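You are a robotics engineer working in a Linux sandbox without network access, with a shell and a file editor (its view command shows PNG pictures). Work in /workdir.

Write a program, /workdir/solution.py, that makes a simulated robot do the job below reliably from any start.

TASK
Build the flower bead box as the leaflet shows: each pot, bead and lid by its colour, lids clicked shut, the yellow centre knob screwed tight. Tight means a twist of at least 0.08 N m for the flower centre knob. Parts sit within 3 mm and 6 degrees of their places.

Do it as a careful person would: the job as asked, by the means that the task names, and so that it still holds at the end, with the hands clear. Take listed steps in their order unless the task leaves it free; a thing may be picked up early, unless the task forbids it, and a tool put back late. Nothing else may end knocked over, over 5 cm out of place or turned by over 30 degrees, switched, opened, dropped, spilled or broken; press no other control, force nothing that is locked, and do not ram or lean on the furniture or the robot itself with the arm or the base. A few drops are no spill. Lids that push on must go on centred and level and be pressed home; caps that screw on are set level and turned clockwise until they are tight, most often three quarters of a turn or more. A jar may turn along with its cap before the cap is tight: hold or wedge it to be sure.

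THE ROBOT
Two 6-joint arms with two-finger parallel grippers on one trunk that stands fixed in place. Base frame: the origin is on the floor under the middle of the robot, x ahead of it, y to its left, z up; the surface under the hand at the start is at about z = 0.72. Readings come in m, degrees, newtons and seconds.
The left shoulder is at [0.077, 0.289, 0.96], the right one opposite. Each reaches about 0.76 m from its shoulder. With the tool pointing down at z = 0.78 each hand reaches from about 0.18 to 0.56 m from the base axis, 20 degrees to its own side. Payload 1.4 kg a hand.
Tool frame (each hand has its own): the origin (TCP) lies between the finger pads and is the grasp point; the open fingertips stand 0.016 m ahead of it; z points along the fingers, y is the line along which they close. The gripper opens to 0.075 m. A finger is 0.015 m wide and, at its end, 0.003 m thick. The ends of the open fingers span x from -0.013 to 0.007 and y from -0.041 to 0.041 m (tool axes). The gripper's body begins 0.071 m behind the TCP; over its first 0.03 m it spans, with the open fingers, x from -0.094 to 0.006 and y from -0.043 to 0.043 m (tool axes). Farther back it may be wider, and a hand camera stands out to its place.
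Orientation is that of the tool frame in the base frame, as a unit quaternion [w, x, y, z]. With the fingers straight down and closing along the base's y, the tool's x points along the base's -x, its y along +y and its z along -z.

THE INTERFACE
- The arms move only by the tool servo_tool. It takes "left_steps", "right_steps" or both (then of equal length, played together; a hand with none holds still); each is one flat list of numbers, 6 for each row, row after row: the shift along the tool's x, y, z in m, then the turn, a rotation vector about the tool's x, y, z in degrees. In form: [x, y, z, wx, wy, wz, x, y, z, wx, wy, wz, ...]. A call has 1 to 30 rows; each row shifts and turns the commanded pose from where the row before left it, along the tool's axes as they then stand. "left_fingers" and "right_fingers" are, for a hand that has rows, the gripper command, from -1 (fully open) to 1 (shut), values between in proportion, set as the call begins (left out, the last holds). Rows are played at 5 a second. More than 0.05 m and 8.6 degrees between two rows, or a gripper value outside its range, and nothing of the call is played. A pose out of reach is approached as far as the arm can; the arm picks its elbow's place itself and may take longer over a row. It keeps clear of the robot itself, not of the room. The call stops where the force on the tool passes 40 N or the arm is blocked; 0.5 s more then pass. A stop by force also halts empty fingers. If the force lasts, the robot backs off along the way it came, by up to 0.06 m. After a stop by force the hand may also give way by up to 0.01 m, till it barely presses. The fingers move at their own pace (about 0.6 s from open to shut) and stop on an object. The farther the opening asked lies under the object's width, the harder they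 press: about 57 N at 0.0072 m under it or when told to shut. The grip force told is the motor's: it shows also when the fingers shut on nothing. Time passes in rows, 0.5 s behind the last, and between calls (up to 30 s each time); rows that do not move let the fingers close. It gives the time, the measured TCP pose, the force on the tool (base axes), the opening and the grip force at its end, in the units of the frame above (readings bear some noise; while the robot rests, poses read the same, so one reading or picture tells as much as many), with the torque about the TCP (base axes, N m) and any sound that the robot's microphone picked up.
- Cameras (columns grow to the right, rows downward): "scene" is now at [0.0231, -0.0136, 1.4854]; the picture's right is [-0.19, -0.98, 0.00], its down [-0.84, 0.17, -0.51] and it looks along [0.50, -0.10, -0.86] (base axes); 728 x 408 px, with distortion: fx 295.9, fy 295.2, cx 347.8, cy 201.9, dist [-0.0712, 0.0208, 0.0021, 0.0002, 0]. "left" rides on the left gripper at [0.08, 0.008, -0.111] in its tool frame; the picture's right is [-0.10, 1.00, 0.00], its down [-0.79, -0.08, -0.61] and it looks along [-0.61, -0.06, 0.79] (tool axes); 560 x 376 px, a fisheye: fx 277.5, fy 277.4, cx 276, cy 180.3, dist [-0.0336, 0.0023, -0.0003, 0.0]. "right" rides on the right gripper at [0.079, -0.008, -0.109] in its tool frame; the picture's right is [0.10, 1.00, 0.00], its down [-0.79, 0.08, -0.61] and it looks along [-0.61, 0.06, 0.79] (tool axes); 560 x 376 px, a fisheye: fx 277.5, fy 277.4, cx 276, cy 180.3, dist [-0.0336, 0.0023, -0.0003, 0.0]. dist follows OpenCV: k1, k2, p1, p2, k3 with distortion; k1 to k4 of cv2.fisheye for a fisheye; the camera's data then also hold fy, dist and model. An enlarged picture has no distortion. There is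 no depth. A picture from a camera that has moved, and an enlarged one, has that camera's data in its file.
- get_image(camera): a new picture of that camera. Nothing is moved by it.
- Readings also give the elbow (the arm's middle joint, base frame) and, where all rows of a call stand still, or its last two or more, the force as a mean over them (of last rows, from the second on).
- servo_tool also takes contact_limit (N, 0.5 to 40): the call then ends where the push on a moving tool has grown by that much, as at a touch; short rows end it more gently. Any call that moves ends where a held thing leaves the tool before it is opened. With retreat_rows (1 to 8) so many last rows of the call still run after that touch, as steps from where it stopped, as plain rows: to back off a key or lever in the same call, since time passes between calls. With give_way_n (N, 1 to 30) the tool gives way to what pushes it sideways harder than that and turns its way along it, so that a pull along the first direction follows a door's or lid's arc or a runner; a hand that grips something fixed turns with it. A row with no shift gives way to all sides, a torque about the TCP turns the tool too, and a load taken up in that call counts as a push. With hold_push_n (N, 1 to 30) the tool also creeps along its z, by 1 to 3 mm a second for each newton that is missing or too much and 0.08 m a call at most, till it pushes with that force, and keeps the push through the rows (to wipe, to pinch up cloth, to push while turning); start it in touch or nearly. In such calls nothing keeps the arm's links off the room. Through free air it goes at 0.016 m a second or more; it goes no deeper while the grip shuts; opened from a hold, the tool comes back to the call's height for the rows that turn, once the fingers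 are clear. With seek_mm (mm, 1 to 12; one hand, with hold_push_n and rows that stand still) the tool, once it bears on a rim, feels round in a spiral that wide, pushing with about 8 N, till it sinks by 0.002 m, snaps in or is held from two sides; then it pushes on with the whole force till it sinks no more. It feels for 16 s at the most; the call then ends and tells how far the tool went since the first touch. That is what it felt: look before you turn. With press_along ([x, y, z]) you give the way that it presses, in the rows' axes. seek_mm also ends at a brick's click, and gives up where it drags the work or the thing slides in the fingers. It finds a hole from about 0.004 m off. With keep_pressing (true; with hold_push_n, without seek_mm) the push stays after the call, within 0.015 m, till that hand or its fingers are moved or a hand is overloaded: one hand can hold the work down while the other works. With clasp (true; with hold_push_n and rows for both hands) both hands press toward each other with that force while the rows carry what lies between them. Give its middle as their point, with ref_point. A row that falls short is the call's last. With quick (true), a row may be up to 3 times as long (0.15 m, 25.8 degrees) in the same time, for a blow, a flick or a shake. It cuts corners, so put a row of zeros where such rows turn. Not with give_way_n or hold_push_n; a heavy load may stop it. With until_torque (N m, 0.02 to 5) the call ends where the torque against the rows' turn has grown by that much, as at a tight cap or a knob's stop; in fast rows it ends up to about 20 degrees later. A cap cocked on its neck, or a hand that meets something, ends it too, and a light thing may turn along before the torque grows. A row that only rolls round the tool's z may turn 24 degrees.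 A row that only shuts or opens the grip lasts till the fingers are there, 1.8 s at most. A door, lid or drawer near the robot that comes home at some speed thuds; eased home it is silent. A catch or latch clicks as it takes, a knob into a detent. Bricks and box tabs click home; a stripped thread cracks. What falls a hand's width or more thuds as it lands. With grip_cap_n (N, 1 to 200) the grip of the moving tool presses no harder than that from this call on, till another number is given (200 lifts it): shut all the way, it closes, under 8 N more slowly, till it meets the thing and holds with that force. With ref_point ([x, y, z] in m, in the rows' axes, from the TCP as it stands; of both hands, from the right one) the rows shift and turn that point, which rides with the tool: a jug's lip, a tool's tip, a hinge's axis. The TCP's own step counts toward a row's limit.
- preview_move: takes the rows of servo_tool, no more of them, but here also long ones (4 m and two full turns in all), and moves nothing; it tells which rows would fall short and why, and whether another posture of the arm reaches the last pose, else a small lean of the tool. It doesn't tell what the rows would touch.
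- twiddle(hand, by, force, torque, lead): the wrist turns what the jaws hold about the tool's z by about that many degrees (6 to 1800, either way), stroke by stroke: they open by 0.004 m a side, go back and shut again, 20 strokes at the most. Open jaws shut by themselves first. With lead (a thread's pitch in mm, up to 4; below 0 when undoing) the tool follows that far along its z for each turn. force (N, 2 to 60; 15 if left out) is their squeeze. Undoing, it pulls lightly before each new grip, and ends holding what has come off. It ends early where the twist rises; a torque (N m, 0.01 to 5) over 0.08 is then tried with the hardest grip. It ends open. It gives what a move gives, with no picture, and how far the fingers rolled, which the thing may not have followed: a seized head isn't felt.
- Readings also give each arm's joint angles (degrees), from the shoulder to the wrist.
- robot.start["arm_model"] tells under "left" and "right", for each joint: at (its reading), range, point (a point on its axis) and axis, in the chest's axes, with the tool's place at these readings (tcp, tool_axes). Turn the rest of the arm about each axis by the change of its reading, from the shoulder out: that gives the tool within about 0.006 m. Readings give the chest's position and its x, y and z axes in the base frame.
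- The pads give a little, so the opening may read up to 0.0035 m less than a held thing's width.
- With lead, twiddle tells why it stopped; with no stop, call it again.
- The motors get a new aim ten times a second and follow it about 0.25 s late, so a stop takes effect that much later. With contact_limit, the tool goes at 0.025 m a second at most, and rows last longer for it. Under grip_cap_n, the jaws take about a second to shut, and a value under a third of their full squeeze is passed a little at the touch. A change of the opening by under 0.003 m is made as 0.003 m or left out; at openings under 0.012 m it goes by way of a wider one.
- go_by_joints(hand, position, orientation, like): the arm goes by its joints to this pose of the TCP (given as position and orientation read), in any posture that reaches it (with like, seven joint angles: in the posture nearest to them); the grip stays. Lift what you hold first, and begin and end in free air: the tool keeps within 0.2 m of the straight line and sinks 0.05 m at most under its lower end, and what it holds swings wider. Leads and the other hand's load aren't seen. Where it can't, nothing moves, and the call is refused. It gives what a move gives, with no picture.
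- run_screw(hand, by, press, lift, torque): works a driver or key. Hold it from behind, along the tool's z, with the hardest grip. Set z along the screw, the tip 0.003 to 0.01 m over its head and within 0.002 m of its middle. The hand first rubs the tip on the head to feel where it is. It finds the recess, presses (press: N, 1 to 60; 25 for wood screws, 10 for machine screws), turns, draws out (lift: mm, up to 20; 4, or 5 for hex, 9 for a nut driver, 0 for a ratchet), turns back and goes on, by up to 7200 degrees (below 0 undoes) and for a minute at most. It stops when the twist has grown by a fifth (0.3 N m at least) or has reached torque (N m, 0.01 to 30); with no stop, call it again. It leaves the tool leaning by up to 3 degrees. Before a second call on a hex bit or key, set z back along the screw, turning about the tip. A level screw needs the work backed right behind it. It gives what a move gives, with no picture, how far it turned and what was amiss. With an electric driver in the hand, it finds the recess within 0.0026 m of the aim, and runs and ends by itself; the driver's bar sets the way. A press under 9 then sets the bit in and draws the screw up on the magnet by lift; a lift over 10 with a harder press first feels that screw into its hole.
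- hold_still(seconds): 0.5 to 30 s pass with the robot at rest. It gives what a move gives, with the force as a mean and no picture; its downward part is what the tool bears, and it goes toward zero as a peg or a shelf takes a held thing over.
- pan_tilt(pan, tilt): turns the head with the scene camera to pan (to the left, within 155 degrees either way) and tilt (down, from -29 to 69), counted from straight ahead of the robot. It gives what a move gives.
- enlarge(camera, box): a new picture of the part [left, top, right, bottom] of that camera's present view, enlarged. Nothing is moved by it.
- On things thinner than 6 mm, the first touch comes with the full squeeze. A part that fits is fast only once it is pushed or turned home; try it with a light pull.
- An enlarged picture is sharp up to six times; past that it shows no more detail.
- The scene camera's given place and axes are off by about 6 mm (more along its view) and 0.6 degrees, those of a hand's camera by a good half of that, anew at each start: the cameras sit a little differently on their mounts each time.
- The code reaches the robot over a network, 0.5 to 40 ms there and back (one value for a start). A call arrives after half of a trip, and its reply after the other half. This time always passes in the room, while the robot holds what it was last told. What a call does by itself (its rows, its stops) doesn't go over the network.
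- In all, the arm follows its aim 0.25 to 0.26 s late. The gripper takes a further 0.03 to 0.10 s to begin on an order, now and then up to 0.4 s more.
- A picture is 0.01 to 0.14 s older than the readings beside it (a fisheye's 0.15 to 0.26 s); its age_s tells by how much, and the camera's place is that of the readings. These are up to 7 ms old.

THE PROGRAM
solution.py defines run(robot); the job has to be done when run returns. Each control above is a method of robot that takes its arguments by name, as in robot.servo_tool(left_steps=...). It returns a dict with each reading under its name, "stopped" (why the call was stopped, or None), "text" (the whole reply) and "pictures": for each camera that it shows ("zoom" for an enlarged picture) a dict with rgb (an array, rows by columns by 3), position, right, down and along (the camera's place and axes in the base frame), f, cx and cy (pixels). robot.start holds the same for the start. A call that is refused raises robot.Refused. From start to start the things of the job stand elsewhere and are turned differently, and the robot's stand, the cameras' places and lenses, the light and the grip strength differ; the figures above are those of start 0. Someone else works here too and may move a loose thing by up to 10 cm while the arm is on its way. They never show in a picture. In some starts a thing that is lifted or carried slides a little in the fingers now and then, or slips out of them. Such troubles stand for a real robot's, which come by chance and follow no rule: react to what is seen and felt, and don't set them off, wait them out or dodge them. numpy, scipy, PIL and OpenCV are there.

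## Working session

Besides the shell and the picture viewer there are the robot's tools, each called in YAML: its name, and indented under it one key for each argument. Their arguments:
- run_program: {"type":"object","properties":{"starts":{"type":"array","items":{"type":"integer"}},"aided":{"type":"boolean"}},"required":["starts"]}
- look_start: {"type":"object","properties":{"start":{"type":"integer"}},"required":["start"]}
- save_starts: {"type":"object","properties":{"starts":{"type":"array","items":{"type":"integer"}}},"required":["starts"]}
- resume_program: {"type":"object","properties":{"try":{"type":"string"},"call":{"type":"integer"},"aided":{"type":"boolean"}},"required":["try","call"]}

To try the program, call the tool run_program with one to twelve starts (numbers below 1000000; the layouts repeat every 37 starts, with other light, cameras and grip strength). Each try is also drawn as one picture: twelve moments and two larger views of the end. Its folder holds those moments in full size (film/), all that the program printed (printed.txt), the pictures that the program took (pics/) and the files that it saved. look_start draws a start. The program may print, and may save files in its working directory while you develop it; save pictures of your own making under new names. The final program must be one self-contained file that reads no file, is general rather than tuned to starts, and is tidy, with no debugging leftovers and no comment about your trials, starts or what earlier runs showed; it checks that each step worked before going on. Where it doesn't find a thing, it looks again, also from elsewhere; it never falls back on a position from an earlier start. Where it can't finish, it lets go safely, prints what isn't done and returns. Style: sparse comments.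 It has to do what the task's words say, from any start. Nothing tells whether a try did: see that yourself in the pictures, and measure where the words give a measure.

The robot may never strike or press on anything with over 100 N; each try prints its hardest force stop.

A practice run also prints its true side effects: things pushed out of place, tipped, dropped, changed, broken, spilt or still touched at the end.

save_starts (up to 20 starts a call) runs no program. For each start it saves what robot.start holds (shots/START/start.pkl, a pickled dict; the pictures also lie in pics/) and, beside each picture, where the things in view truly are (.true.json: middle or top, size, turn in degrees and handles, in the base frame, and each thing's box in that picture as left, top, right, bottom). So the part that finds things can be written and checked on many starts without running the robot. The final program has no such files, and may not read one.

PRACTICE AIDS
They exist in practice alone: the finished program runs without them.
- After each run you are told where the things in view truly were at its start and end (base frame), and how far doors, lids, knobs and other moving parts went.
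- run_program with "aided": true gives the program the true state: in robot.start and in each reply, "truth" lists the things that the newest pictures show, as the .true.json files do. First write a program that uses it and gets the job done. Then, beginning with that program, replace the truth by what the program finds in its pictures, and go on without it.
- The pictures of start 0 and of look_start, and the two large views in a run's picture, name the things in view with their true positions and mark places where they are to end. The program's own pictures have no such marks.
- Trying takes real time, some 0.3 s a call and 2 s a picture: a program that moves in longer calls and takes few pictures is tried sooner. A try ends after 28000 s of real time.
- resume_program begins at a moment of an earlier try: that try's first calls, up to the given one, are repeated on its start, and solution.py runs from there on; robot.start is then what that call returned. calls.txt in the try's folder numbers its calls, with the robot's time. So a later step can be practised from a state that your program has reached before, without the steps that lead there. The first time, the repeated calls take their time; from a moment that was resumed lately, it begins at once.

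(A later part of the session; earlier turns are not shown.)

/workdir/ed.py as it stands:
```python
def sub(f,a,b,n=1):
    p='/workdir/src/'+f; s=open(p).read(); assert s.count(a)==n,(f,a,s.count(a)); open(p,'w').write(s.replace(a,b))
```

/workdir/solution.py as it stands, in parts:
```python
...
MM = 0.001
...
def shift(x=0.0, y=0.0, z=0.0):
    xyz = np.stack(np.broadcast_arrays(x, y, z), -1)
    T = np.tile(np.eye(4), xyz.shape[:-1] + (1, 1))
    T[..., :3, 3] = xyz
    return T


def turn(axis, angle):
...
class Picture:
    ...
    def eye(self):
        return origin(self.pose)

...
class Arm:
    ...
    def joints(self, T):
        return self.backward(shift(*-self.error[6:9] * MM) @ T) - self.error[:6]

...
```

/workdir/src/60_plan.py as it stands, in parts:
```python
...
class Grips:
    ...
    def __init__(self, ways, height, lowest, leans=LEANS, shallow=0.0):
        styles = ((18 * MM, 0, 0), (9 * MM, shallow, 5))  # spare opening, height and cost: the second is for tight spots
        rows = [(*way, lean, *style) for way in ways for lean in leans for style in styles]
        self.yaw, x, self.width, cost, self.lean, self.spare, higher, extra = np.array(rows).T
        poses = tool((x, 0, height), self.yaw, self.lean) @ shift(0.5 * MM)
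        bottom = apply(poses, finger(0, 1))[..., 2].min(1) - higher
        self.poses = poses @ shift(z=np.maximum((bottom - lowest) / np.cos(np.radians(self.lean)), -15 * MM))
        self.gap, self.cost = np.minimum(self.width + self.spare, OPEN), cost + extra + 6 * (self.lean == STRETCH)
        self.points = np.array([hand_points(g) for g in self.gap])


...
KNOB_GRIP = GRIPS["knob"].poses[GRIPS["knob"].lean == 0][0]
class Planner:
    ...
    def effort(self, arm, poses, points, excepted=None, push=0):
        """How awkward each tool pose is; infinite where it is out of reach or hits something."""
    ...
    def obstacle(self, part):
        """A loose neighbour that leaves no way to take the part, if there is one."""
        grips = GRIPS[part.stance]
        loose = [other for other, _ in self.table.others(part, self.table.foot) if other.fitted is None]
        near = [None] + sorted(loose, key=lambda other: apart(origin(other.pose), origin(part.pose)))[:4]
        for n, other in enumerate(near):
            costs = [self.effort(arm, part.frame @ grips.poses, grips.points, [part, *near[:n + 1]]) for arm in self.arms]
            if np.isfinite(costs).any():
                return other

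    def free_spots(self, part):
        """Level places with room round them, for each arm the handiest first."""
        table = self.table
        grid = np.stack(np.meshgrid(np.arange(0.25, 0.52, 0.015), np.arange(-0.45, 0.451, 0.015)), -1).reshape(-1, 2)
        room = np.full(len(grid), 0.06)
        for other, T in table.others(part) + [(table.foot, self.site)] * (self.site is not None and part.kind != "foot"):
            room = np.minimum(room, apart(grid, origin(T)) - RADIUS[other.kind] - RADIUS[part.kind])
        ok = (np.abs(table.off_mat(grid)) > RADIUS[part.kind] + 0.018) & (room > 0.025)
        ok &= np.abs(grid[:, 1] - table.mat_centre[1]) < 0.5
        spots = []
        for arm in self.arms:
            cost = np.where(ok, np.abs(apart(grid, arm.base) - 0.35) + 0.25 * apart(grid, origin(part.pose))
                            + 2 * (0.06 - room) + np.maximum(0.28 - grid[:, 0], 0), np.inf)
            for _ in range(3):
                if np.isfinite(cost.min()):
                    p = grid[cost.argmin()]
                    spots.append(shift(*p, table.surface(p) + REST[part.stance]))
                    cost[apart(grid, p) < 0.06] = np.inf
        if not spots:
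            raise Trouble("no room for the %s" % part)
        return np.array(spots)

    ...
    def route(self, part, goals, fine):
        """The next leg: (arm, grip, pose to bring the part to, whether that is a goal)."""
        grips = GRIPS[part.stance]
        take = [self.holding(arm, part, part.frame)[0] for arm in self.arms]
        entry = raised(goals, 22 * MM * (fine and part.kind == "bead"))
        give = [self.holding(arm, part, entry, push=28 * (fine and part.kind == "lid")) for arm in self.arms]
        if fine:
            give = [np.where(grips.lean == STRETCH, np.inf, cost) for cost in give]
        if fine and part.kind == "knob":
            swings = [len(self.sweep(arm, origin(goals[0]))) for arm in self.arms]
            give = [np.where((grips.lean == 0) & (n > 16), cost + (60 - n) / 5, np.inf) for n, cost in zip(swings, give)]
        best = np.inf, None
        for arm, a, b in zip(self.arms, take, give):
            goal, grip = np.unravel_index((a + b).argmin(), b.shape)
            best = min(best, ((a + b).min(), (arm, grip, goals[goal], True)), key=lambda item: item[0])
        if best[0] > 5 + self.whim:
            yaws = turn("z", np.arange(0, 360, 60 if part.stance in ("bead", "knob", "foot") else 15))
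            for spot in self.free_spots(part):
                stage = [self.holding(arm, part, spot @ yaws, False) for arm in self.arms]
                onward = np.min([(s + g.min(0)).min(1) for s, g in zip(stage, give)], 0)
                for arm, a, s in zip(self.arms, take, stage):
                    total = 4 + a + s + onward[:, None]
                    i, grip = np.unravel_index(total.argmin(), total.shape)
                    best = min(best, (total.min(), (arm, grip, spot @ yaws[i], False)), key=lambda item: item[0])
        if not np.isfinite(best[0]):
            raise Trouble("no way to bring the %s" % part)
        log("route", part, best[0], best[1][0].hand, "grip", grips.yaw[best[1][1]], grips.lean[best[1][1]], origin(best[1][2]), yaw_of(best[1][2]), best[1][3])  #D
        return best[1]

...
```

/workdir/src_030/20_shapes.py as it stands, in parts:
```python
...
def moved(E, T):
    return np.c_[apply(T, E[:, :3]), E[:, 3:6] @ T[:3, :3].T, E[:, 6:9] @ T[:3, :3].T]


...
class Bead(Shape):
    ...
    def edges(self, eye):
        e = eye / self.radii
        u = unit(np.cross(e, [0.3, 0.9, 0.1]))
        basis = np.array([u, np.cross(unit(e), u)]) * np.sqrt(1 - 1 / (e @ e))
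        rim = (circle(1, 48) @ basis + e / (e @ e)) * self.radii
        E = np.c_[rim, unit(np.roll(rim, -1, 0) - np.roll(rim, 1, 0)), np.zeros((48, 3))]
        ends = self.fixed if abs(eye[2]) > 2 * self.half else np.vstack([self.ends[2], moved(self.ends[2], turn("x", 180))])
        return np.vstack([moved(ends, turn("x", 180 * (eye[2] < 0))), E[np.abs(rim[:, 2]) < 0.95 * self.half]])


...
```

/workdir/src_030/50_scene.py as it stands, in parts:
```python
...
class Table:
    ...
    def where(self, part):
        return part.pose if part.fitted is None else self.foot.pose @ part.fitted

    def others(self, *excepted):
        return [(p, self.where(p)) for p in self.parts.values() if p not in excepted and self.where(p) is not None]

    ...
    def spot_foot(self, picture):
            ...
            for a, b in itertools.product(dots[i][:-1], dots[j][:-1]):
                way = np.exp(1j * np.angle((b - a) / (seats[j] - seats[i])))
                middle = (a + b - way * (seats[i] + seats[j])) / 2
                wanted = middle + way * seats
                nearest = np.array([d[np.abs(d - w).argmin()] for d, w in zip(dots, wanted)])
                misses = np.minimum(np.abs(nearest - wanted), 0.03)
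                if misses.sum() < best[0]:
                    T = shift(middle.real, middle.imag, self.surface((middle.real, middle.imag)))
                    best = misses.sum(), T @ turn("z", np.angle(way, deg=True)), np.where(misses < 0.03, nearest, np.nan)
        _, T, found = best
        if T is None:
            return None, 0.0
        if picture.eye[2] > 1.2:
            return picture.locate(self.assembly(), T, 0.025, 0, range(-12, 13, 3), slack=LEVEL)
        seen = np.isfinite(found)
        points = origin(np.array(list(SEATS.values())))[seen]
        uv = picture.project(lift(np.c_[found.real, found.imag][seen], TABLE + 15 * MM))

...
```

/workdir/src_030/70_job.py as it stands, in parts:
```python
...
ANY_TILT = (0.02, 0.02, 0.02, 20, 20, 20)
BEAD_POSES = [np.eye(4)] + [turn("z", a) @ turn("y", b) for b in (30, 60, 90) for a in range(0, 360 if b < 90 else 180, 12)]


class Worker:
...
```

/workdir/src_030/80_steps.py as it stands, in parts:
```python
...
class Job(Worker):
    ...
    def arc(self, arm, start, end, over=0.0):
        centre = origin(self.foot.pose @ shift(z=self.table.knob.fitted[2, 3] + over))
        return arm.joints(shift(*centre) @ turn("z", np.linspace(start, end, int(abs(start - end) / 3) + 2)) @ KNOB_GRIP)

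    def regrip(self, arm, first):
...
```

```bash
cd /workdir && python3 - <<'EOF'
from ed import sub
sub('20_shapes.py','''        ends = self.fixed if abs(eye[2]) > 2 * self.half else np.vstack([self.ends[2], moved(self.ends[2], turn("x", 180))])
''','''        from_side = np.vstack([self.ends[2], moved(self.ends[2], turn("x", 180))])
        ends = self.fixed if abs(eye[2]) > 2 * self.half else from_side
''')
sub('50_scene.py','''                    best = misses.sum(), T @ turn("z", np.angle(way, deg=True)), np.where(misses < 0.03, nearest, np.nan)
''','''                    T = T @ turn("z", np.angle(way, deg=True))
                    best = misses.sum(), T, np.where(misses < 0.03, nearest, np.nan)
''')
sub('60_plan.py','''        styles = ((18 * MM, 0, 0), (9 * MM, shallow, 5))  # spare opening, height and cost: the second is for tight spots
''','''        styles = ((18 * MM, 0, 0), (9 * MM, shallow, 5))  # spare opening, height, cost; the second for tight spots
''')
sub('60_plan.py','''            costs = [self.effort(arm, part.frame @ grips.poses, grips.points, [part, *near[:n + 1]]) for arm in self.arms]
            if np.isfinite(costs).any():
''','''            ignored = [part, *near[:n + 1]]
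            costs = [self.effort(arm, part.frame @ grips.poses, grips.points, ignored) for arm in self.arms]
            if np.isfinite(costs).any():
''')
sub('60_plan.py','''        for other, T in table.others(part) + [(table.foot, self.site)] * (self.site is not None and part.kind != "foot"):
''','''        reserved = [(table.foot, self.site)] if self.site is not None and part.kind != "foot" else []
        for other, T in table.others(part) + reserved:
''')
sub('60_plan.py','''            give = [np.where((grips.lean == 0) & (n > 16), cost + (60 - n) / 5, np.inf) for n, cost in zip(swings, give)]
''','''            upright = grips.lean == 0
            give = [np.where(upright & (n > 16), cost + (60 - n) / 5, np.inf) for n, cost in zip(swings, give)]
''')
sub('70_job.py','''BEAD_POSES = [np.eye(4)] + [turn("z", a) @ turn("y", b) for b in (30, 60, 90) for a in range(0, 360 if b < 90 else 180, 12)]
''','''BEAD_POSES = [np.eye(4)] + [turn("z", a) @ turn("y", b)
                            for b in (30, 60, 90) for a in range(0, 360 if b < 90 else 180, 12)]
''')
sub('80_steps.py','''        return arm.joints(shift(*centre) @ turn("z", np.linspace(start, end, int(abs(start - end) / 3) + 2)) @ KNOB_GRIP)
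''','''        yaws = np.linspace(start, end, int(abs(start - end) / 3) + 2)
        return arm.joints(shift(*centre) @ turn("z", yaws) @ KNOB_GRIP)
''')
EOF
python3 build.py final; awk 'length>120{print FILENAME": "FNR": "$0}' solution.py; grep -n -E "log\(|show\(|#D|time\.|pickle|truth|open\(" solution.py; python3 -m pyflakes solution.py 2>&1 | head; python3 -c "import solution; print('ok')"; cp solution.py final_032.py; cp -r src src_032
```

```text
1733 lines
415:        for sigma in np.geomspace(first, 1, int(np.log(first) / 0.45) + 2):
738:        beyond = 0.14 * np.log(np.expm1(np.maximum(np.abs(change), 0.03) / RESPONSE / 0.14))
python3.13: No module named pyflakes
ok
```

run_program:
  starts: [20,21,22,23,24,25,26,27,28,29,30,31]
  aided: false

```text
start 20: the program ran to its end; ended at 1319 s after 910 calls; force stops 0; side effects: none; picture: runs/032_start20/film.png
truly, at the start (base frame, m): flower box foot middle [0.526, 0.02, 0.751], turned -90.0 degrees; round bead middle [0.309, 0.185, 0.728], turned -76.0 degrees; petal pot middle [0.451, 0.283, 0.738], turned -90.0 degrees; petal pot middle [0.535, 0.346, 0.738], turned -50.0 degrees; round bead middle [0.367, -0.195, 0.728], turned 137.0 degrees; round bead middle [0.364, -0.128, 0.728], turned -155.0 degrees; petal pot middle [0.539, 0.262, 0.738], turned -105.0 degrees; petal pot middle [0.539, 0.173, 0.738], turned -70.0 degrees; round bead middle [0.396, 0.152, 0.728], turned -111.0 degrees; petal pot middle [0.426, 0.425, 0.738], turned -104.0 degrees; round bead middle [0.344, 0.315, 0.728], turned -27.0 degrees; petal lid middle [0.449, -0.207, 0.738], turned -75.0 degrees; petal lid middle [0.535, -0.312, 0.738], turned -125.0 degrees; petal lid middle [0.539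, -0.134, 0.738], turned -100.0 degrees; petal lid middle [0.54, -0.223, 0.738], turned -65.0 degrees; petal lid middle [0.449, -0.288, 0.738], turned -110.0 degrees
truly, at the end (base frame, m): flower box foot middle [0.308, 0.002, 0.745], turned -90.0 degrees; round bead middle [0.361, 0.002, 0.743], turned -79.0 degrees; petal pot middle [0.318, -0.049, 0.743], turned -162.0 degrees; petal pot middle [0.318, 0.052, 0.743], turned -18.0 degrees; round bead middle [0.32, -0.054, 0.743], turned 65.0 degrees; round bead middle [0.254, -0.032, 0.743], turned 75.0 degrees; petal pot middle [0.355, 0.002, 0.743], turned -91.0 degrees; petal pot middle [0.259, 0.034, 0.743], turned 54.0 degrees; round bead middle [0.254, 0.037, 0.743], turned -178.0 degrees; petal pot middle [0.259, -0.029, 0.743], turned 126.0 degrees; round bead middle [0.321, 0.058, 0.743], turned 45.0 degrees; petal lid middle [0.355, 0.002, 0.761], turned -91.0 degrees; petal lid middle [0.318, -0.049, 0.761], turned -161.0 degrees; petal lid middle [0.259, -0.029, 0.761], turned 126.0 degrees; petal lid middle [0.259, 0.034, 0.761], turned 53.0 degrees; petal lid middle [0.318, 0.052, 0.761], turned -19.0 degrees
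The box is built.

start 21: the program ran to its end; ended at 1330 s after 872 calls; force stops 0; side effects: none; picture: runs/032_start21/film.png
truly, at the start (base frame, m): flower box foot middle [0.526, -0.08, 0.751], turned -90.0 degrees; round bead middle [0.332, 0.081, 0.728], turned -119.0 degrees; petal pot middle [0.45, 0.203, 0.738], turned -120.0 degrees; petal pot middle [0.535, 0.246, 0.738], turned -50.0 degrees; round bead middle [0.424, -0.233, 0.734], turned -172.0 degrees; round bead middle [0.468, -0.194, 0.734], turned -67.0 degrees; petal pot middle [0.539, 0.162, 0.738], turned -105.0 degrees; petal pot middle [0.539, 0.073, 0.738], turned -70.0 degrees; round bead middle [0.48, 0.042, 0.734], turned 113.0 degrees; petal pot middle [0.446, 0.294, 0.738], turned -20.0 degrees; round bead middle [0.445, 0.135, 0.734], turned -90.0 degrees; petal lid middle [0.437, -0.329, 0.738], turned -5.0 degrees; petal lid middle [0.535, -0.412, 0.738], turned -125.0 degrees; petal lid middle [0.539, -0.234, 0.738], turned -100.0 degrees; petal lid middle [0.54, -0.323, 0.738], turned -65.0 degrees; petal lid middle [0.444, -0.401, 0.738], turned -80.0 degrees
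truly, at the end (base frame, m): flower box foot middle [0.309, -0.008, 0.745], turned -163.0 degrees; round bead middle [0.324, -0.058, 0.743], turned 171.0 degrees; petal pot middle [0.264, -0.032, 0.743], turned 125.0 degrees; petal pot middle [0.36, -0.004, 0.743], turned -91.0 degrees; round bead middle [0.259, -0.036, 0.743], turned 73.0 degrees; round bead middle [0.26, 0.034, 0.743], turned -132.0 degrees; petal pot middle [0.323, -0.053, 0.743], turned -163.0 degrees; petal pot middle [0.325, 0.048, 0.743], turned -20.0 degrees; round bead middle [0.327, 0.054, 0.743], turned -54.0 degrees; petal pot middle [0.265, 0.03, 0.743], turned 53.0 degrees; round bead middle [0.366, -0.003, 0.743], turned -74.0 degrees; petal lid middle [0.323, -0.053, 0.761], turned -163.0 degrees; petal lid middle [0.264, -0.032, 0.761], turned 125.0 degrees; petal lid middle [0.265, 0.03, 0.761], turned 54.0 degrees; petal lid middle [0.325, 0.048, 0.761], turned -19.0 degrees; petal lid middle [0.36, -0.003, 0.761], turned -92.0 degrees
Trouble with the teal pot: the teal pot is not where it was
The box is built.

start 22: the program ran to its end; ended at 634 s after 460 calls; force stops 0; side effects: none; picture: runs/032_start22/film.png
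truly, at the start (base frame, m): flower box foot middle [0.526, 0.07, 0.751], turned -90.0 degrees; round bead middle [0.264, 0.2, 0.728], turned -55.0 degrees; petal pot middle [0.456, 0.36, 0.738], turned -16.0 degrees; petal pot middle [0.55, 0.392, 0.738], turned 168.0 degrees; round bead middle [0.47, -0.086, 0.734], turned -40.0 degrees; round bead middle [0.347, -0.077, 0.728], turned -142.0 degrees; petal pot middle [0.524, 0.286, 0.738], turned 2.0 degrees; petal pot middle [0.533, 0.206, 0.738], turned -106.0 degrees; round bead middle [0.368, 0.135, 0.728], turned -150.0 degrees; petal pot middle [0.449, 0.439, 0.738], turned -80.0 degrees; round bead middle [0.407, 0.275, 0.734], turned 129.0 degrees; petal lid middle [0.438, -0.152, 0.738], turned -166.0 degrees; petal lid middle [0.535, -0.262, 0.738], turned -125.0 degrees; petal lid middle [0.539, -0.084, 0.738], turned -100.0 degrees; petal lid middle [0.54, -0.173, 0.738], turned -65.0 degrees; petal lid middle [0.449, -0.238, 0.738], turned -110.0 degrees
truly, at the end (base frame, m): flower box foot middle [0.312, 0.003, 0.745], turned -90.0 degrees; round bead middle [0.365, 0.003, 0.743], turned 96.0 degrees; petal pot middle [0.323, -0.048, 0.743], turned -162.0 degrees; petal pot middle [0.322, 0.053, 0.743], turned -18.0 degrees; round bead middle [0.47, -0.086, 0.734], turned -40.0 degrees; round bead middle [0.338, -0.161, 0.728], turned -142.0 degrees; petal pot middle [0.359, 0.003, 0.743], turned -89.0 degrees; petal pot middle [0.263, 0.033, 0.743], turned 54.0 degrees; round bead middle [0.368, 0.135, 0.728], turned -150.0 degrees; petal pot middle [0.264, -0.029, 0.743], turned 126.0 degrees; round bead middle [0.407, 0.275, 0.734], turned 129.0 degrees; petal lid middle [0.438,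 -0.152, 0.738], turned -166.0 degrees; petal lid middle [0.535, -0.262, 0.738], turned -125.0 degrees; petal lid middle [0.539, -0.084, 0.738], turned -100.0 degrees; petal lid middle [0.54, -0.173, 0.738], turned -65.0 degrees; petal lid middle [0.449, -0.238, 0.738], turned -110.0 degrees
Trouble with the purple bead: no way to bring the purple bead
Trouble with the purple bead: no way to bring the purple bead
Trouble with the purple bead: no way to bring the purple bead
Trouble with the purple bead: no way to bring the purple bead
Trouble with the purple bead: no way to bring the purple bead
Trouble with the purple bead: no way to bring the purple bead
Trouble with the purple bead: no way to bring the purple bead
Trouble with the purple bead: no way to bring the purple bead
Stopped: no way to bring the purple bead. Not done: the purple bead, the blue bead, the teal bead, the orange bead, the red lid, the purple lid, the blue lid, the teal lid, the orange lid, the knob.

start 23: the program ran to its end; ended at 1464 s after 997 calls; force stops 0; side effects: none; picture: runs/032_start23/film.png
truly, at the start (base frame, m): flower box foot middle [0.476, -0.03, 0.751], turned -90.0 degrees; round bead middle [0.413, 0.144, 0.734], turned 148.0 degrees; petal pot middle [0.4, 0.253, 0.738], turned -120.0 degrees; petal pot middle [0.485, 0.296, 0.738], turned -50.0 degrees; round bead middle [0.307, -0.155, 0.728], turned 100.0 degrees; round bead middle [0.319, -0.122, 0.728], turned -73.0 degrees; petal pot middle [0.489, 0.212, 0.738], turned -105.0 degrees; petal pot middle [0.489, 0.123, 0.738], turned -70.0 degrees; round bead middle [0.288, 0.1, 0.728], turned 88.0 degrees; petal pot middle [0.378, 0.375, 0.738], turned 28.0 degrees; round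 bead middle [0.191, 0.062, 0.728], turned -60.0 degrees; petal lid middle [0.399, -0.257, 0.738], turned -75.0 degrees; petal lid middle [0.485, -0.362, 0.738], turned -125.0 degrees; petal lid middle [0.49, -0.182, 0.738], turned -12.0 degrees; petal lid middle [0.49, -0.273, 0.738], turned -65.0 degrees; petal lid middle [0.399, -0.338, 0.738], turned -110.0 degrees
truly, at the end (base frame, m): flower box foot middle [0.418, -0.015, 0.751], turned -90.0 degrees; round bead middle [0.472, -0.016, 0.749], turned -84.0 degrees; petal pot middle [0.429, -0.065, 0.749], turned -163.0 degrees; petal pot middle [0.429, 0.035, 0.749], turned -17.0 degrees; round bead middle [0.431, -0.071, 0.749], turned 26.0 degrees; round bead middle [0.364, -0.049, 0.749], turned 146.0 degrees; petal pot middle [0.466, -0.015, 0.749], turned -90.0 degrees; petal pot middle [0.369, 0.016, 0.749], turned 53.0 degrees; round bead middle [0.365, 0.02, 0.749], turned -131.0 degrees; petal pot middle [0.369, -0.046, 0.749], turned 126.0 degrees; round bead middle [0.431, 0.042, 0.749], turned 17.0 degrees; petal lid middle [0.466, -0.015, 0.767], turned -90.0 degrees; petal lid middle [0.429, -0.065, 0.767], turned -163.0 degrees; petal lid middle [0.369, -0.046, 0.767], turned 126.0 degrees; petal lid middle [0.369, 0.016, 0.767], turned 53.0 degrees; petal lid middle [0.429, 0.035, 0.767], turned -17.0 degrees
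The box is built.

start 24: the program ran to its end; ended at 1520 s after 1025 calls; force stops 0; side effects: none; picture: runs/032_start24/film.png
truly, at the start (base frame, m): flower box foot middle [0.476, 0.02, 0.751], turned -90.0 degrees; round bead middle [0.392, 0.226, 0.734], turned -150.0 degrees; petal pot middle [0.386, 0.295, 0.738], turned 21.0 degrees; petal pot middle [0.485, 0.346, 0.738], turned -50.0 degrees; round bead middle [0.301, -0.116, 0.728], turned 23.0 degrees; round bead middle [0.385, -0.095, 0.734], turned -90.0 degrees; petal pot middle [0.489, 0.262, 0.738], turned -105.0 degrees; petal pot middle [0.491, 0.176, 0.738], turned 131.0 degrees; round bead middle [0.362, 0.099, 0.734], turned -131.0 degrees; petal pot middle [0.385, 0.412, 0.738], turned -108.0 degrees; round bead middle [0.237, 0.233, 0.728], turned -94.0 degrees; petal lid middle [0.375, -0.214, 0.738], turned -91.0 degrees; petal lid middle [0.485, -0.312, 0.738], turned -125.0 degrees; petal lid middle [0.489, -0.134, 0.738], turned -100.0 degrees; petal lid middle [0.49, -0.223, 0.738], turned -65.0 degrees; petal lid middle [0.399, -0.288, 0.738], turned -110.0 degrees
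truly, at the end (base frame, m): flower box foot middle [0.427, 0.023, 0.751], turned -90.0 degrees; petal pot middle [0.438, -0.028, 0.749], turned -161.0 degrees; petal pot middle [0.438, 0.074, 0.749], turned -18.0 degrees; round bead middle [0.44, -0.033, 0.749], turned -2.0 degrees; round bead middle [0.374, -0.012, 0.749], turned 131.0 degrees; petal pot middle [0.475, 0.023, 0.749], turned -90.0 degrees; petal pot middle [0.379, 0.054, 0.749], turned 54.0 degrees; round bead middle [0.374, 0.059, 0.749], turned 15.0 degrees; petal pot middle [0.378, -0.009, 0.749], turned 127.0 degrees; round bead middle [0.439, 0.079, 0.749], turned 8.0 degrees; petal lid middle [0.475, 0.023, 0.767], turned -91.0 degrees; petal lid middle [0.438, -0.028, 0.767], turned -161.0 degrees; petal lid middle [0.378, -0.009, 0.767], turned 127.0 degrees; petal lid middle [0.379, 0.054, 0.767], turned 54.0 degrees; petal lid middle [0.438, 0.074, 0.767], turned -18.0 degrees; flower centre knob middle [0.421, 0.023, 0.775], turned 167.0 degrees
Trouble with the red lid: the red lid is not where it was
Trouble with the red lid: the red lid is not where it was
Trouble with the red lid: the red lid is not where it was
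The box is built.

start 25: the program ran to its end; ended at 1439 s after 1017 calls; force stops 0; side effects: none; picture: runs/032_start25/film.png
truly, at the start (base frame, m): flower box foot middle [0.526, 0.02, 0.751], turned -90.0 degrees; round bead middle [0.314, 0.203, 0.728], turned 80.0 degrees; petal pot middle [0.431, 0.279, 0.738], turned 76.0 degrees; petal pot middle [0.535, 0.346, 0.738], turned -50.0 degrees; round bead middle [0.346, -0.169, 0.728], turned 141.0 degrees; round bead middle [0.37, -0.127, 0.728], turned -81.0 degrees; petal pot middle [0.539, 0.262, 0.738], turned -105.0 degrees; petal pot middle [0.539, 0.173, 0.738], turned -70.0 degrees; round bead middle [0.46, 0.146, 0.734], turned -128.0 degrees; petal pot middle [0.521, 0.428, 0.738], turned 168.0 degrees; round bead middle [0.353, 0.151, 0.728], turned 154.0 degrees; petal lid middle [0.449, -0.207, 0.738], turned -75.0 degrees; petal lid middle [0.547, -0.318, 0.738], turned -56.0 degrees; petal lid middle [0.539, -0.134, 0.738], turned -100.0 degrees; petal lid middle [0.54, -0.223, 0.738], turned -65.0 degrees; petal lid middle [0.428, -0.28, 0.738], turned -174.0 degrees
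truly, at the end (base frame, m): flower box foot middle [0.309, -0.003, 0.745], turned -163.0 degrees; round bead middle [0.325, -0.054, 0.743], turned 7.0 degrees; petal pot middle [0.264, -0.028, 0.743], turned 125.0 degrees; petal pot middle [0.36, 0.002, 0.743], turned -90.0 degrees; round bead middle [0.259, -0.031, 0.743], turned -5.0 degrees; round bead middle [0.26, 0.038, 0.743], turned 61.0 degrees; petal pot middle [0.323, -0.048, 0.743], turned -162.0 degrees; petal pot middle [0.324, 0.052, 0.743], turned -19.0 degrees; petal pot middle [0.265, 0.034, 0.743], turned 53.0 degrees; round bead middle [0.366, 0.001, 0.743], turned 157.0 degrees; petal lid middle [0.323, -0.048, 0.761], turned -161.0 degrees; petal lid middle [0.264, -0.028, 0.761], turned 126.0 degrees; petal lid middle [0.265, 0.034, 0.761], turned 53.0 degrees; petal lid middle [0.324, 0.052, 0.761], turned -19.0 degrees; petal lid middle [0.36, 0.002, 0.761], turned -89.0 degrees; flower centre knob middle [0.308, 0.002, 0.769], turned 69.0 degrees
Trouble with the purple pot: the purple pot is not where it was
The box is built.

start 26: the program ran to its end; ended at 1855 s after 1305 calls; force stops 0; side effects: none; picture: runs/032_start26/film.png
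truly, at the start (base frame, m): flower box foot middle [0.476, 0.02, 0.751], turned -90.0 degrees; round bead middle [0.356, 0.165, 0.734], turned -36.0 degrees; petal pot middle [0.4, 0.303, 0.738], turned -120.0 degrees; petal pot middle [0.485, 0.346, 0.738], turned -50.0 degrees; round bead middle [0.306, -0.14, 0.728], turned -144.0 degrees; round bead middle [0.363, -0.084, 0.734], turned -21.0 degrees; petal pot middle [0.489, 0.262, 0.738], turned -105.0 degrees; petal pot middle [0.476, 0.155, 0.738], turned 82.0 degrees; round bead middle [0.335, 0.052, 0.729], turned 90.0 degrees; petal pot middle [0.41, 0.437, 0.738], turned -78.0 degrees; round bead middle [0.344, 0.209, 0.729], turned -93.0 degrees; petal lid middle [0.399, -0.207, 0.738], turned -75.0 degrees; petal lid middle [0.498, -0.3, 0.738], turned -110.0 degrees; petal lid middle [0.45, -0.139, 0.738], turned -92.0 degrees; petal lid middle [0.482, -0.216, 0.738], turned -7.0 degrees; petal lid middle [0.375, -0.309, 0.738], turned -94.0 degrees
truly, at the end (base frame, m): flower box foot middle [0.426, 0.027, 0.751], turned -90.0 degrees; round bead middle [0.48, 0.027, 0.749], turned 9.0 degrees; petal pot middle [0.436, -0.023, 0.749], turned -162.0 degrees; petal pot middle [0.436, 0.077, 0.749], turned -17.0 degrees; round bead middle [0.438, -0.028, 0.749], turned -169.0 degrees; round bead middle [0.373, -0.008, 0.749], turned -160.0 degrees; petal pot middle [0.473, 0.027, 0.749], turned -90.0 degrees; petal pot middle [0.377, 0.058, 0.749], turned 54.0 degrees; round bead middle [0.373, 0.062, 0.749], turned -14.0 degrees; petal pot middle [0.378, -0.005, 0.749], turned 127.0 degrees; petal lid middle [0.473, 0.027, 0.767], turned -89.0 degrees; petal lid middle [0.436, -0.023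, 0.767], turned -161.0 degrees; petal lid middle [0.378, -0.005, 0.767], turned 126.0 degrees; petal lid middle [0.377, 0.058, 0.767], turned 54.0 degrees; petal lid middle [0.436, 0.077, 0.767], turned -17.0 degrees; flower centre knob middle [0.42, 0.027, 0.775], turned 84.0 degrees
Trouble with the foot: the blue pot is not where it was
Trouble with the purple lid: the purple lid does not go in
The box is built.

start 27: the program ran to its end; ended at 1539 s after 1061 calls; force stops 0; side effects: none; picture: runs/032_start27/film.png
truly, at the start (base frame, m): flower box foot middle [0.476, -0.08, 0.751], turned -90.0 degrees; round bead middle [0.296, 0.09, 0.728], turned 82.0 degrees; petal pot middle [0.4, 0.203, 0.738], turned -120.0 degrees; petal pot middle [0.485, 0.246, 0.738], turned -50.0 degrees; round bead middle [0.39, -0.202, 0.734], turned 10.0 degrees; round bead middle [0.363, -0.161, 0.734], turned 128.0 degrees; petal pot middle [0.489, 0.162, 0.738], turned -105.0 degrees; petal pot middle [0.451, 0.07, 0.738], turned -39.0 degrees; round bead middle [0.335, 0.07, 0.728], turned 175.0 degrees; petal pot middle [0.405, 0.341, 0.738], turned 95.0 degrees; round bead middle [0.359, 0.144, 0.734], turned -65.0 degrees; petal lid middle [0.399, -0.307, 0.738], turned -75.0 degrees; petal lid middle [0.485, -0.412, 0.738], turned -125.0 degrees; petal lid middle [0.489, -0.234, 0.738], turned -100.0 degrees; petal lid middle [0.49, -0.323, 0.738], turned -65.0 degrees; petal lid middle [0.399, -0.388, 0.738], turned -110.0 degrees
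truly, at the end (base frame, m): flower box foot middle [0.43, -0.028, 0.751], turned -89.0 degrees; round bead middle [0.483, -0.027, 0.749], turned -112.0 degrees; petal pot middle [0.442, -0.078, 0.749], turned -161.0 degrees; petal pot middle [0.439, 0.022, 0.749], turned -17.0 degrees; round bead middle [0.444, -0.084, 0.749], turned -63.0 degrees; round bead middle [0.378, -0.064, 0.749], turned 120.0 degrees; petal pot middle [0.477, -0.027, 0.749], turned -89.0 degrees; petal pot middle [0.381, 0.002, 0.749], turned 55.0 degrees; round bead middle [0.375, 0.005, 0.749], turned 33.0 degrees; petal pot middle [0.382, -0.06, 0.749], turned 128.0 degrees; round bead middle [0.44, 0.028, 0.749], turned 8.0 degrees; petal lid middle [0.477, -0.028, 0.767], turned -88.0 degrees; petal lid middle [0.442, -0.078, 0.767], turned -161.0 degrees; petal lid middle [0.382, -0.06, 0.767], turned 128.0 degrees; petal lid middle [0.38, 0.001, 0.767], turned 55.0 degrees; petal lid middle [0.439, 0.022, 0.767], turned -17.0 degrees
The box is built.

start 28: the program ran to its end; ended at 1482 s after 995 calls; force stops 0; side effects: none; picture: runs/032_start28/film.png
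truly, at the start (base frame, m): flower box foot middle [0.526, -0.08, 0.751], turned -90.0 degrees; round bead middle [0.358, 0.069, 0.728], turned -53.0 degrees; petal pot middle [0.45, 0.203, 0.738], turned -120.0 degrees; petal pot middle [0.535, 0.246, 0.738], turned -50.0 degrees; round bead middle [0.375, -0.283, 0.728], turned -29.0 degrees; round bead middle [0.409, -0.173, 0.734], turned -78.0 degrees; petal pot middle [0.537, 0.164, 0.738], turned 113.0 degrees; petal pot middle [0.532, 0.093, 0.738], turned -91.0 degrees; round bead middle [0.394, -0.028, 0.728], turned 98.0 degrees; petal pot middle [0.446, 0.31, 0.738], turned 19.0 degrees; round bead middle [0.371, 0.124, 0.728], turned -165.0 degrees; petal lid middle [0.449, -0.307, 0.738], turned -75.0 degrees; petal lid middle [0.535, -0.412, 0.738], turned -125.0 degrees; petal lid middle [0.539, -0.234, 0.738], turned -100.0 degrees; petal lid middle [0.54, -0.323, 0.738], turned -65.0 degrees; petal lid middle [0.424, -0.394, 0.738], turned -152.0 degrees
truly, at the end (base frame, m): flower box foot middle [0.314, -0.015, 0.745], turned -163.0 degrees; round bead middle [0.329, -0.066, 0.743], turned -125.0 degrees; petal pot middle [0.269, -0.04, 0.743], turned 125.0 degrees; petal pot middle [0.365, -0.01, 0.743], turned -91.0 degrees; round bead middle [0.264, -0.044, 0.743], turned -153.0 degrees; round bead middle [0.265, 0.026, 0.743], turned 136.0 degrees; petal pot middle [0.328, -0.06, 0.743], turned -163.0 degrees; petal pot middle [0.329, 0.041, 0.743], turned -19.0 degrees; petal pot middle [0.27, 0.022, 0.743], turned 53.0 degrees; round bead middle [0.371, -0.01, 0.743], turned -172.0 degrees; petal lid middle [0.328, -0.06, 0.761], turned -161.0 degrees; petal lid middle [0.269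, -0.04, 0.761], turned 126.0 degrees; petal lid middle [0.27, 0.022, 0.761], turned 53.0 degrees; petal lid middle [0.329, 0.041, 0.761], turned -19.0 degrees; petal lid middle [0.365, -0.01, 0.761], turned -91.0 degrees; flower centre knob middle [0.313, -0.009, 0.769], turned 117.0 degrees
The box is built.

start 29: the program ran to its end; ended at 1305 s after 891 calls; force stops 0; side effects: none; picture: runs/032_start29/film.png
truly, at the start (base frame, m): flower box foot middle [0.476, -0.03, 0.751], turned -90.0 degrees; round bead middle [0.39, 0.135, 0.734], turned -90.0 degrees; petal pot middle [0.4, 0.253, 0.738], turned -120.0 degrees; petal pot middle [0.485, 0.296, 0.738], turned -50.0 degrees; round bead middle [0.301, -0.224, 0.728], turned 135.0 degrees; round bead middle [0.361, -0.167, 0.734], turned 43.0 degrees; petal pot middle [0.489, 0.212, 0.738], turned -105.0 degrees; petal pot middle [0.48, 0.119, 0.738], turned 113.0 degrees; round bead middle [0.321, 0.108, 0.728], turned 78.0 degrees; petal pot middle [0.376, 0.389, 0.738], turned -163.0 degrees; round bead middle [0.302, 0.152, 0.728], turned 127.0 degrees; petal lid middle [0.399, -0.257, 0.738], turned -75.0 degrees; petal lid middle [0.485, -0.362, 0.738], turned -125.0 degrees; petal lid middle [0.505, -0.166, 0.738], turned 112.0 degrees; petal lid middle [0.49, -0.273, 0.738], turned -65.0 degrees; petal lid middle [0.399, -0.338, 0.738], turned -110.0 degrees
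truly, at the end (base frame, m): flower box foot middle [0.426, -0.032, 0.751], turned -90.0 degrees; round bead middle [0.48, -0.033, 0.749], turned -67.0 degrees; petal pot middle [0.437, -0.083, 0.749], turned -162.0 degrees; petal pot middle [0.437, 0.018, 0.749], turned -19.0 degrees; round bead middle [0.439, -0.089, 0.749], turned 62.0 degrees; round bead middle [0.373, -0.067, 0.749], turned -108.0 degrees; petal pot middle [0.474, -0.033, 0.749], turned -90.0 degrees; petal pot middle [0.378, -0.001, 0.749], turned 54.0 degrees; round bead middle [0.373, 0.003, 0.749], turned -141.0 degrees; petal pot middle [0.378, -0.063, 0.749], turned 126.0 degrees; round bead middle [0.44, 0.023, 0.749], turned -147.0 degrees; petal lid middle [0.474, -0.033, 0.767], turned -90.0 degrees; petal lid middle [0.438, -0.083, 0.767], turned -163.0 degrees; petal lid middle [0.378, -0.063, 0.767], turned 125.0 degrees; petal lid middle [0.378, -0.001, 0.767], turned 53.0 degrees; petal lid middle [0.437, 0.018, 0.767], turned -19.0 degrees
Trouble with the red lid: the red lid is not where it was
The box is built.

start 30: the program ran to its end; ended at 1466 s after 1020 calls; force stops 0; side effects: none; picture: runs/032_start30/film.png
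truly, at the start (base frame, m): flower box foot middle [0.576, 0.02, 0.751], turned -90.0 degrees; round bead middle [0.444, 0.173, 0.728], turned 177.0 degrees; petal pot middle [0.502, 0.315, 0.738], turned -12.0 degrees; petal pot middle [0.585, 0.346, 0.738], turned -50.0 degrees; round bead middle [0.415, -0.105, 0.728], turned -70.0 degrees; round bead middle [0.477, -0.12, 0.734], turned 92.0 degrees; petal pot middle [0.589, 0.262, 0.738], turned -105.0 degrees; petal pot middle [0.589, 0.173, 0.738], turned -70.0 degrees; round bead middle [0.462, 0.103, 0.734], turned 82.0 degrees; petal pot middle [0.539, 0.435, 0.738], turned 129.0 degrees; round bead middle [0.36, 0.181, 0.728], turned -94.0 degrees; petal lid middle [0.499, -0.207, 0.738], turned -75.0 degrees; petal lid middle [0.585, -0.312, 0.738], turned -125.0 degrees; petal lid middle [0.589, -0.134, 0.738], turned -100.0 degrees; petal lid middle [0.59, -0.223, 0.738], turned -65.0 degrees; petal lid middle [0.499, -0.288, 0.738], turned -110.0 degrees
truly, at the end (base frame, m): flower box foot middle [0.344, 0.008, 0.745], turned -160.0 degrees; round bead middle [0.363, -0.042, 0.743], turned -148.0 degrees; petal pot middle [0.3, -0.02, 0.743], turned 129.0 degrees; petal pot middle [0.394, 0.015, 0.743], turned -87.0 degrees; round bead middle [0.296, -0.024, 0.743], turned 127.0 degrees; round bead middle [0.293, 0.045, 0.743], turned -123.0 degrees; petal pot middle [0.36, -0.037, 0.743], turned -159.0 degrees; petal pot middle [0.356, 0.064, 0.743], turned -16.0 degrees; round bead middle [0.358, 0.07, 0.743], turned 154.0 degrees; petal pot middle [0.298, 0.042, 0.743], turned 56.0 degrees; round bead middle [0.4, 0.016, 0.743], turned -93.0 degrees; petal lid middle [0.36, -0.037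, 0.761], turned -160.0 degrees; petal lid middle [0.3, -0.02, 0.761], turned 128.0 degrees; petal lid middle [0.298, 0.042, 0.761], turned 55.0 degrees; petal lid middle [0.356, 0.064, 0.761], turned -16.0 degrees; petal lid middle [0.394, 0.015, 0.761], turned -88.0 degrees
Trouble with the purple pot: the purple pot is not where it was
Trouble with the purple pot: the purple pot is not where it was
Trouble with the purple pot: the purple pot is not where it was
Trouble with the purple pot: the purple pot is not where it was
Trouble with the purple pot: the purple pot is not where it was
Trouble with the teal bead: the teal bead is not where it was
The box is built.

start 31: the program ran to its end; ended at 1429 s after 977 calls; force stops 0; side effects: none; picture: runs/032_start31/film.png
truly, at the start (base frame, m): flower box foot middle [0.576, 0.02, 0.751], turned -90.0 degrees; round bead middle [0.503, 0.185, 0.734], turned 100.0 degrees; petal pot middle [0.483, 0.309, 0.738], turned -96.0 degrees; petal pot middle [0.57, 0.408, 0.738], turned 165.0 degrees; round bead middle [0.505, -0.138, 0.734], turned -34.0 degrees; round bead middle [0.422, -0.106, 0.728], turned -6.0 degrees; petal pot middle [0.582, 0.273, 0.738], turned -86.0 degrees; petal pot middle [0.589, 0.173, 0.738], turned -70.0 degrees; round bead middle [0.414, 0.211, 0.728], turned 21.0 degrees; petal pot middle [0.494, 0.439, 0.738], turned -79.0 degrees; round bead middle [0.495, 0.235, 0.734], turned -90.0 degrees; petal lid middle [0.499, -0.207, 0.738], turned -75.0 degrees; petal lid middle [0.585, -0.312, 0.738], turned -125.0 degrees; petal lid middle [0.589, -0.134, 0.738], turned -100.0 degrees; petal lid middle [0.59, -0.223, 0.738], turned -65.0 degrees; petal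 lid middle [0.499, -0.288, 0.738], turned -110.0 degrees
truly, at the end (base frame, m): flower box foot middle [0.324, 0.012, 0.745], turned -92.0 degrees; petal pot middle [0.333, -0.039, 0.743], turned -162.0 degrees; petal pot middle [0.337, 0.061, 0.743], turned -20.0 degrees; round bead middle [0.335, -0.046, 0.743], turned -108.0 degrees; round bead middle [0.27, -0.02, 0.743], turned -154.0 degrees; petal pot middle [0.371, 0.009, 0.743], turned -93.0 degrees; petal pot middle [0.277, 0.044, 0.743], turned 52.0 degrees; round bead middle [0.273, 0.048, 0.743], turned 119.0 degrees; petal pot middle [0.275, -0.017, 0.743], turned 124.0 degrees; petal lid middle [0.371, 0.009, 0.761], turned -93.0 degrees; petal lid middle [0.333, -0.039, 0.761], turned -163.0 degrees; petal lid middle [0.275, -0.017, 0.761], turned 124.0 degrees; petal lid middle [0.277, 0.044, 0.761], turned 51.0 degrees; petal lid middle [0.337, 0.061, 0.761], turned -21.0 degrees; flower centre knob middle [0.319, 0.012, 0.769], turned -26.0 degrees
Trouble with the blue bead: stopped in row 14 (left hand): the held thing left the tool; the commanded pose is now the measured one
The box is built.
```

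View /workdir/runs/032_start22/film.png

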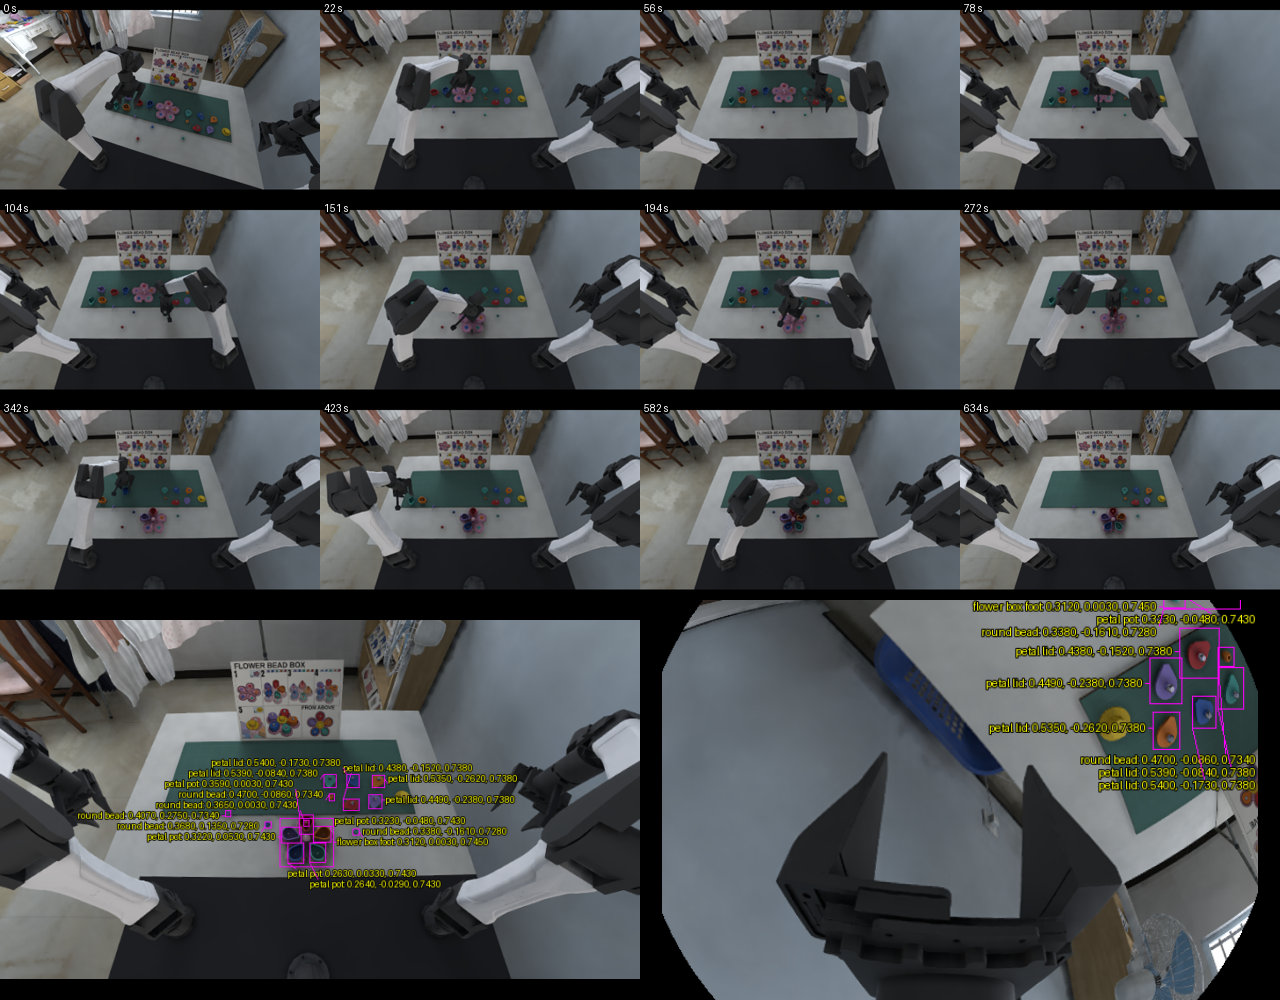

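```bash
cd /workdir; for s in 22 24 30; do ls runs/032_start$s; ls runs/032_start$s/pics | wc -l; done; head -30 runs/032_start30/calls.txt | cut -c1-200; ls runs/032_start30/pics | head -20
```

```text
calls.txt
film
film.png
pics
printed.txt
solution.py
312
calls.txt
film
film.png
pics
printed.txt
solution.py
456
calls.txt
film
film.png
pics
printed.txt
solution.py
494
1 0.8 s go_by_joints
2 4.2 s servo_tool
3 4.9 s go_by_joints
4 8.8 s servo_tool
5 9.9 s pan_tilt
6 9.9 s get_image
7 10.0 s enlarge
8 10.1 s enlarge
9 10.1 s enlarge
10 10.1 s enlarge
11 10.1 s enlarge
12 10.1 s enlarge
13 13.5 s go_by_joints
14 17.5 s servo_tool
15 17.5 s get_image
16 17.9 s enlarge
17 18.6 s go_by_joints
18 21.8 s servo_tool
19 21.8 s enlarge
20 23.9 s go_by_joints
21 27.0 s servo_tool
22 27.0 s enlarge
23 29.2 s go_by_joints
24 32.1 s servo_tool
25 32.1 s enlarge
26 34.3 s go_by_joints
27 37.3 s servo_tool
28 37.3 s enlarge
29 39.6 s go_by_joints
30 44.9 s servo_tool
000_left.json
000_left.png
000_right.json
000_right.png
000_scene.json
000_scene.png
007_scene.json
007_scene.png
008_zoom.json
008_zoom.png
009_zoom.json
009_zoom.png
010_zoom.json
010_zoom.png
011_zoom.json
011_zoom.png
012_zoom.json
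012_zoom.png
013_zoom.json
013_zoom.png
```

```bash
cd /workdir && cat lib.py; ls runs/032_start22/pics | tail -14; cat runs/032_start22/pics/$(ls runs/032_start22/pics | tail -2 | head -1); echo; cat runs/032_start22/pics/007_scene.json; tail -20 runs/032_start22/calls.txt
```

```text
import glob,pickle,sys,time,os
from PIL import Image
import numpy as np
np.set_printoptions(precision=4,suppress=True,linewidth=200)
for _f in sorted(glob.glob('/workdir/src/*.py')): exec(compile(open(_f).read(),_f,'exec'))
def log(*a): print(*a)
def draw(C,shape,T,s=2,im=None,col=(255,255,0)):
    if im is None: im=cv2.resize(C.rgb,None,fx=s,fy=s,interpolation=cv2.INTER_CUBIC)
    for u in C.project(apply(T,C.edges(shape,T)[:,:3])): cv2.circle(im,(int((u[0]+0.5)*s*4-2),int((u[1]+0.5)*s*4-2)),4,col,-1,cv2.LINE_AA,2)
    return im
def save(ims,cols=None,out='/workdir/m.png',w=None):
    if w: ims=[cv2.resize(i,(w,int(w*i.shape[0]/i.shape[1])),interpolation=cv2.INTER_AREA) for i in ims]
    cols=cols or len(ims); h=max(i.shape[0] for i in ims); w=max(i.shape[1] for i in ims)
    W=np.zeros((h*((len(ims)+cols-1)//cols),w*cols,3),np.uint8)
    for k,i in enumerate(ims): W[k//cols*h:k//cols*h+i.shape[0],k%cols*w:k%cols*w+i.shape[1]]=i
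    Image.fromarray(W).save(out)
def shapefit(make,x0,free,pics,Ts,slack=(0.02,0.02,0.02,10,10,10),rounds=6,reach=1.5e-3):
    """alternates pose fits and a joint linearised step on shape parameters (edge counts may vary)"""
    x=np.array(x0,float); Ts=list(Ts); T0=list(Ts)
    for it in range(rounds):
        sh=make(x); H=np.eye(len(free))*0.3; g=np.zeros(len(free)); qs=[]; rs=[]
        for i,C in enumerate(pics):
            Ts[i],q=C.fit(sh,Ts[i],reach if it<rounds-2 else reach/4,slack,T0[i]); qs.append(q)
            E,uv,n,w=C.last; T=Ts[i]; P=apply(T,E[:,:3]); now=C.project(P); r=((uv-now)*n).sum(1); rs.append(np.sqrt((w*r*r).sum()/w.sum()))
            G=np.stack([((C.project(P+1e-5*d)-now)*n).sum(1)*1e5 for d in np.eye(3)],1); J=np.c_[G,np.cross(P-origin(T),G)]
            eye=apply(inv(T),C.eye); A=sh.edges(eye); idx=[np.argmin(np.abs(A-e).sum(1)) for e in E]; S=[]
            for k in free:
                y=x.copy(); y[k]+=1e-4; B=make(y).edges(eye); S.append((((B-A)[idx,:3]@T[:3,:3].T)*G).sum(1)/1e-4 if len(A)==len(B) else 0*r)
            S=np.array(S).T; JJ=(J.T*w)@J+np.diag(1/np.r_[slack[:3],np.radians(slack[3:])]**2); JS=(J.T*w)@S
            H+=(S.T*w)@S-JS.T@np.linalg.solve(JJ,JS); g+=S.T@(w*r)-JS.T@np.linalg.solve(JJ,J.T@(w*r))*0
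        x[free]+=np.linalg.solve(H,g)
    print('x',x.round(2),'sd',np.sqrt(np.diag(np.linalg.inv(H))).round(2),'q',np.round(qs,2),'rms',np.round(rs,2))
    return x,Ts
499_zoom.json
499_zoom.png
501_zoom.json
501_zoom.png
502_zoom.json
502_zoom.png
503_zoom.json
503_zoom.png
504_zoom.json
504_zoom.png
505_zoom.json
505_zoom.png
506_zoom.json
506_zoom.png
{"position": [0.0236, 0.0002, 1.4845], "right": [0.0016, -1.0, 0.0], "down": [-0.8659, -0.0014, -0.5002], "along": [0.5002, 0.0008, -0.8659], "f": 1258.9, "cx": 915.2, "cy": 283.1, "age_s": 0.043}
{"position": [0.0236, 0.0002, 1.4845], "right": [0.0017, -1.0, 0.0], "down": [-0.8659, -0.0015, -0.5003], "along": [0.5003, 0.0009, -0.8659], "f": 278.3, "cx": 347.8, "cy": 201.9, "fy": 277.6, "dist": [-0.0712, 0.0208, 0.0021, 0.0002, 0], "model": "radial", "age_s": 0.031}441 615.3 s enlarge
442 615.3 s enlarge
443 615.3 s enlarge
444 615.3 s enlarge
445 621.4 s hold_still
446 621.4 s enlarge
447 621.4 s enlarge
448 621.4 s enlarge
449 621.4 s enlarge
450 621.4 s enlarge
451 621.5 s enlarge
452 627.9 s hold_still
453 627.9 s enlarge
454 627.9 s enlarge
455 627.9 s enlarge
456 628.0 s enlarge
457 628.0 s enlarge
458 628.0 s enlarge
459 633.5 s servo_tool
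460 634.2 s servo_tool
```

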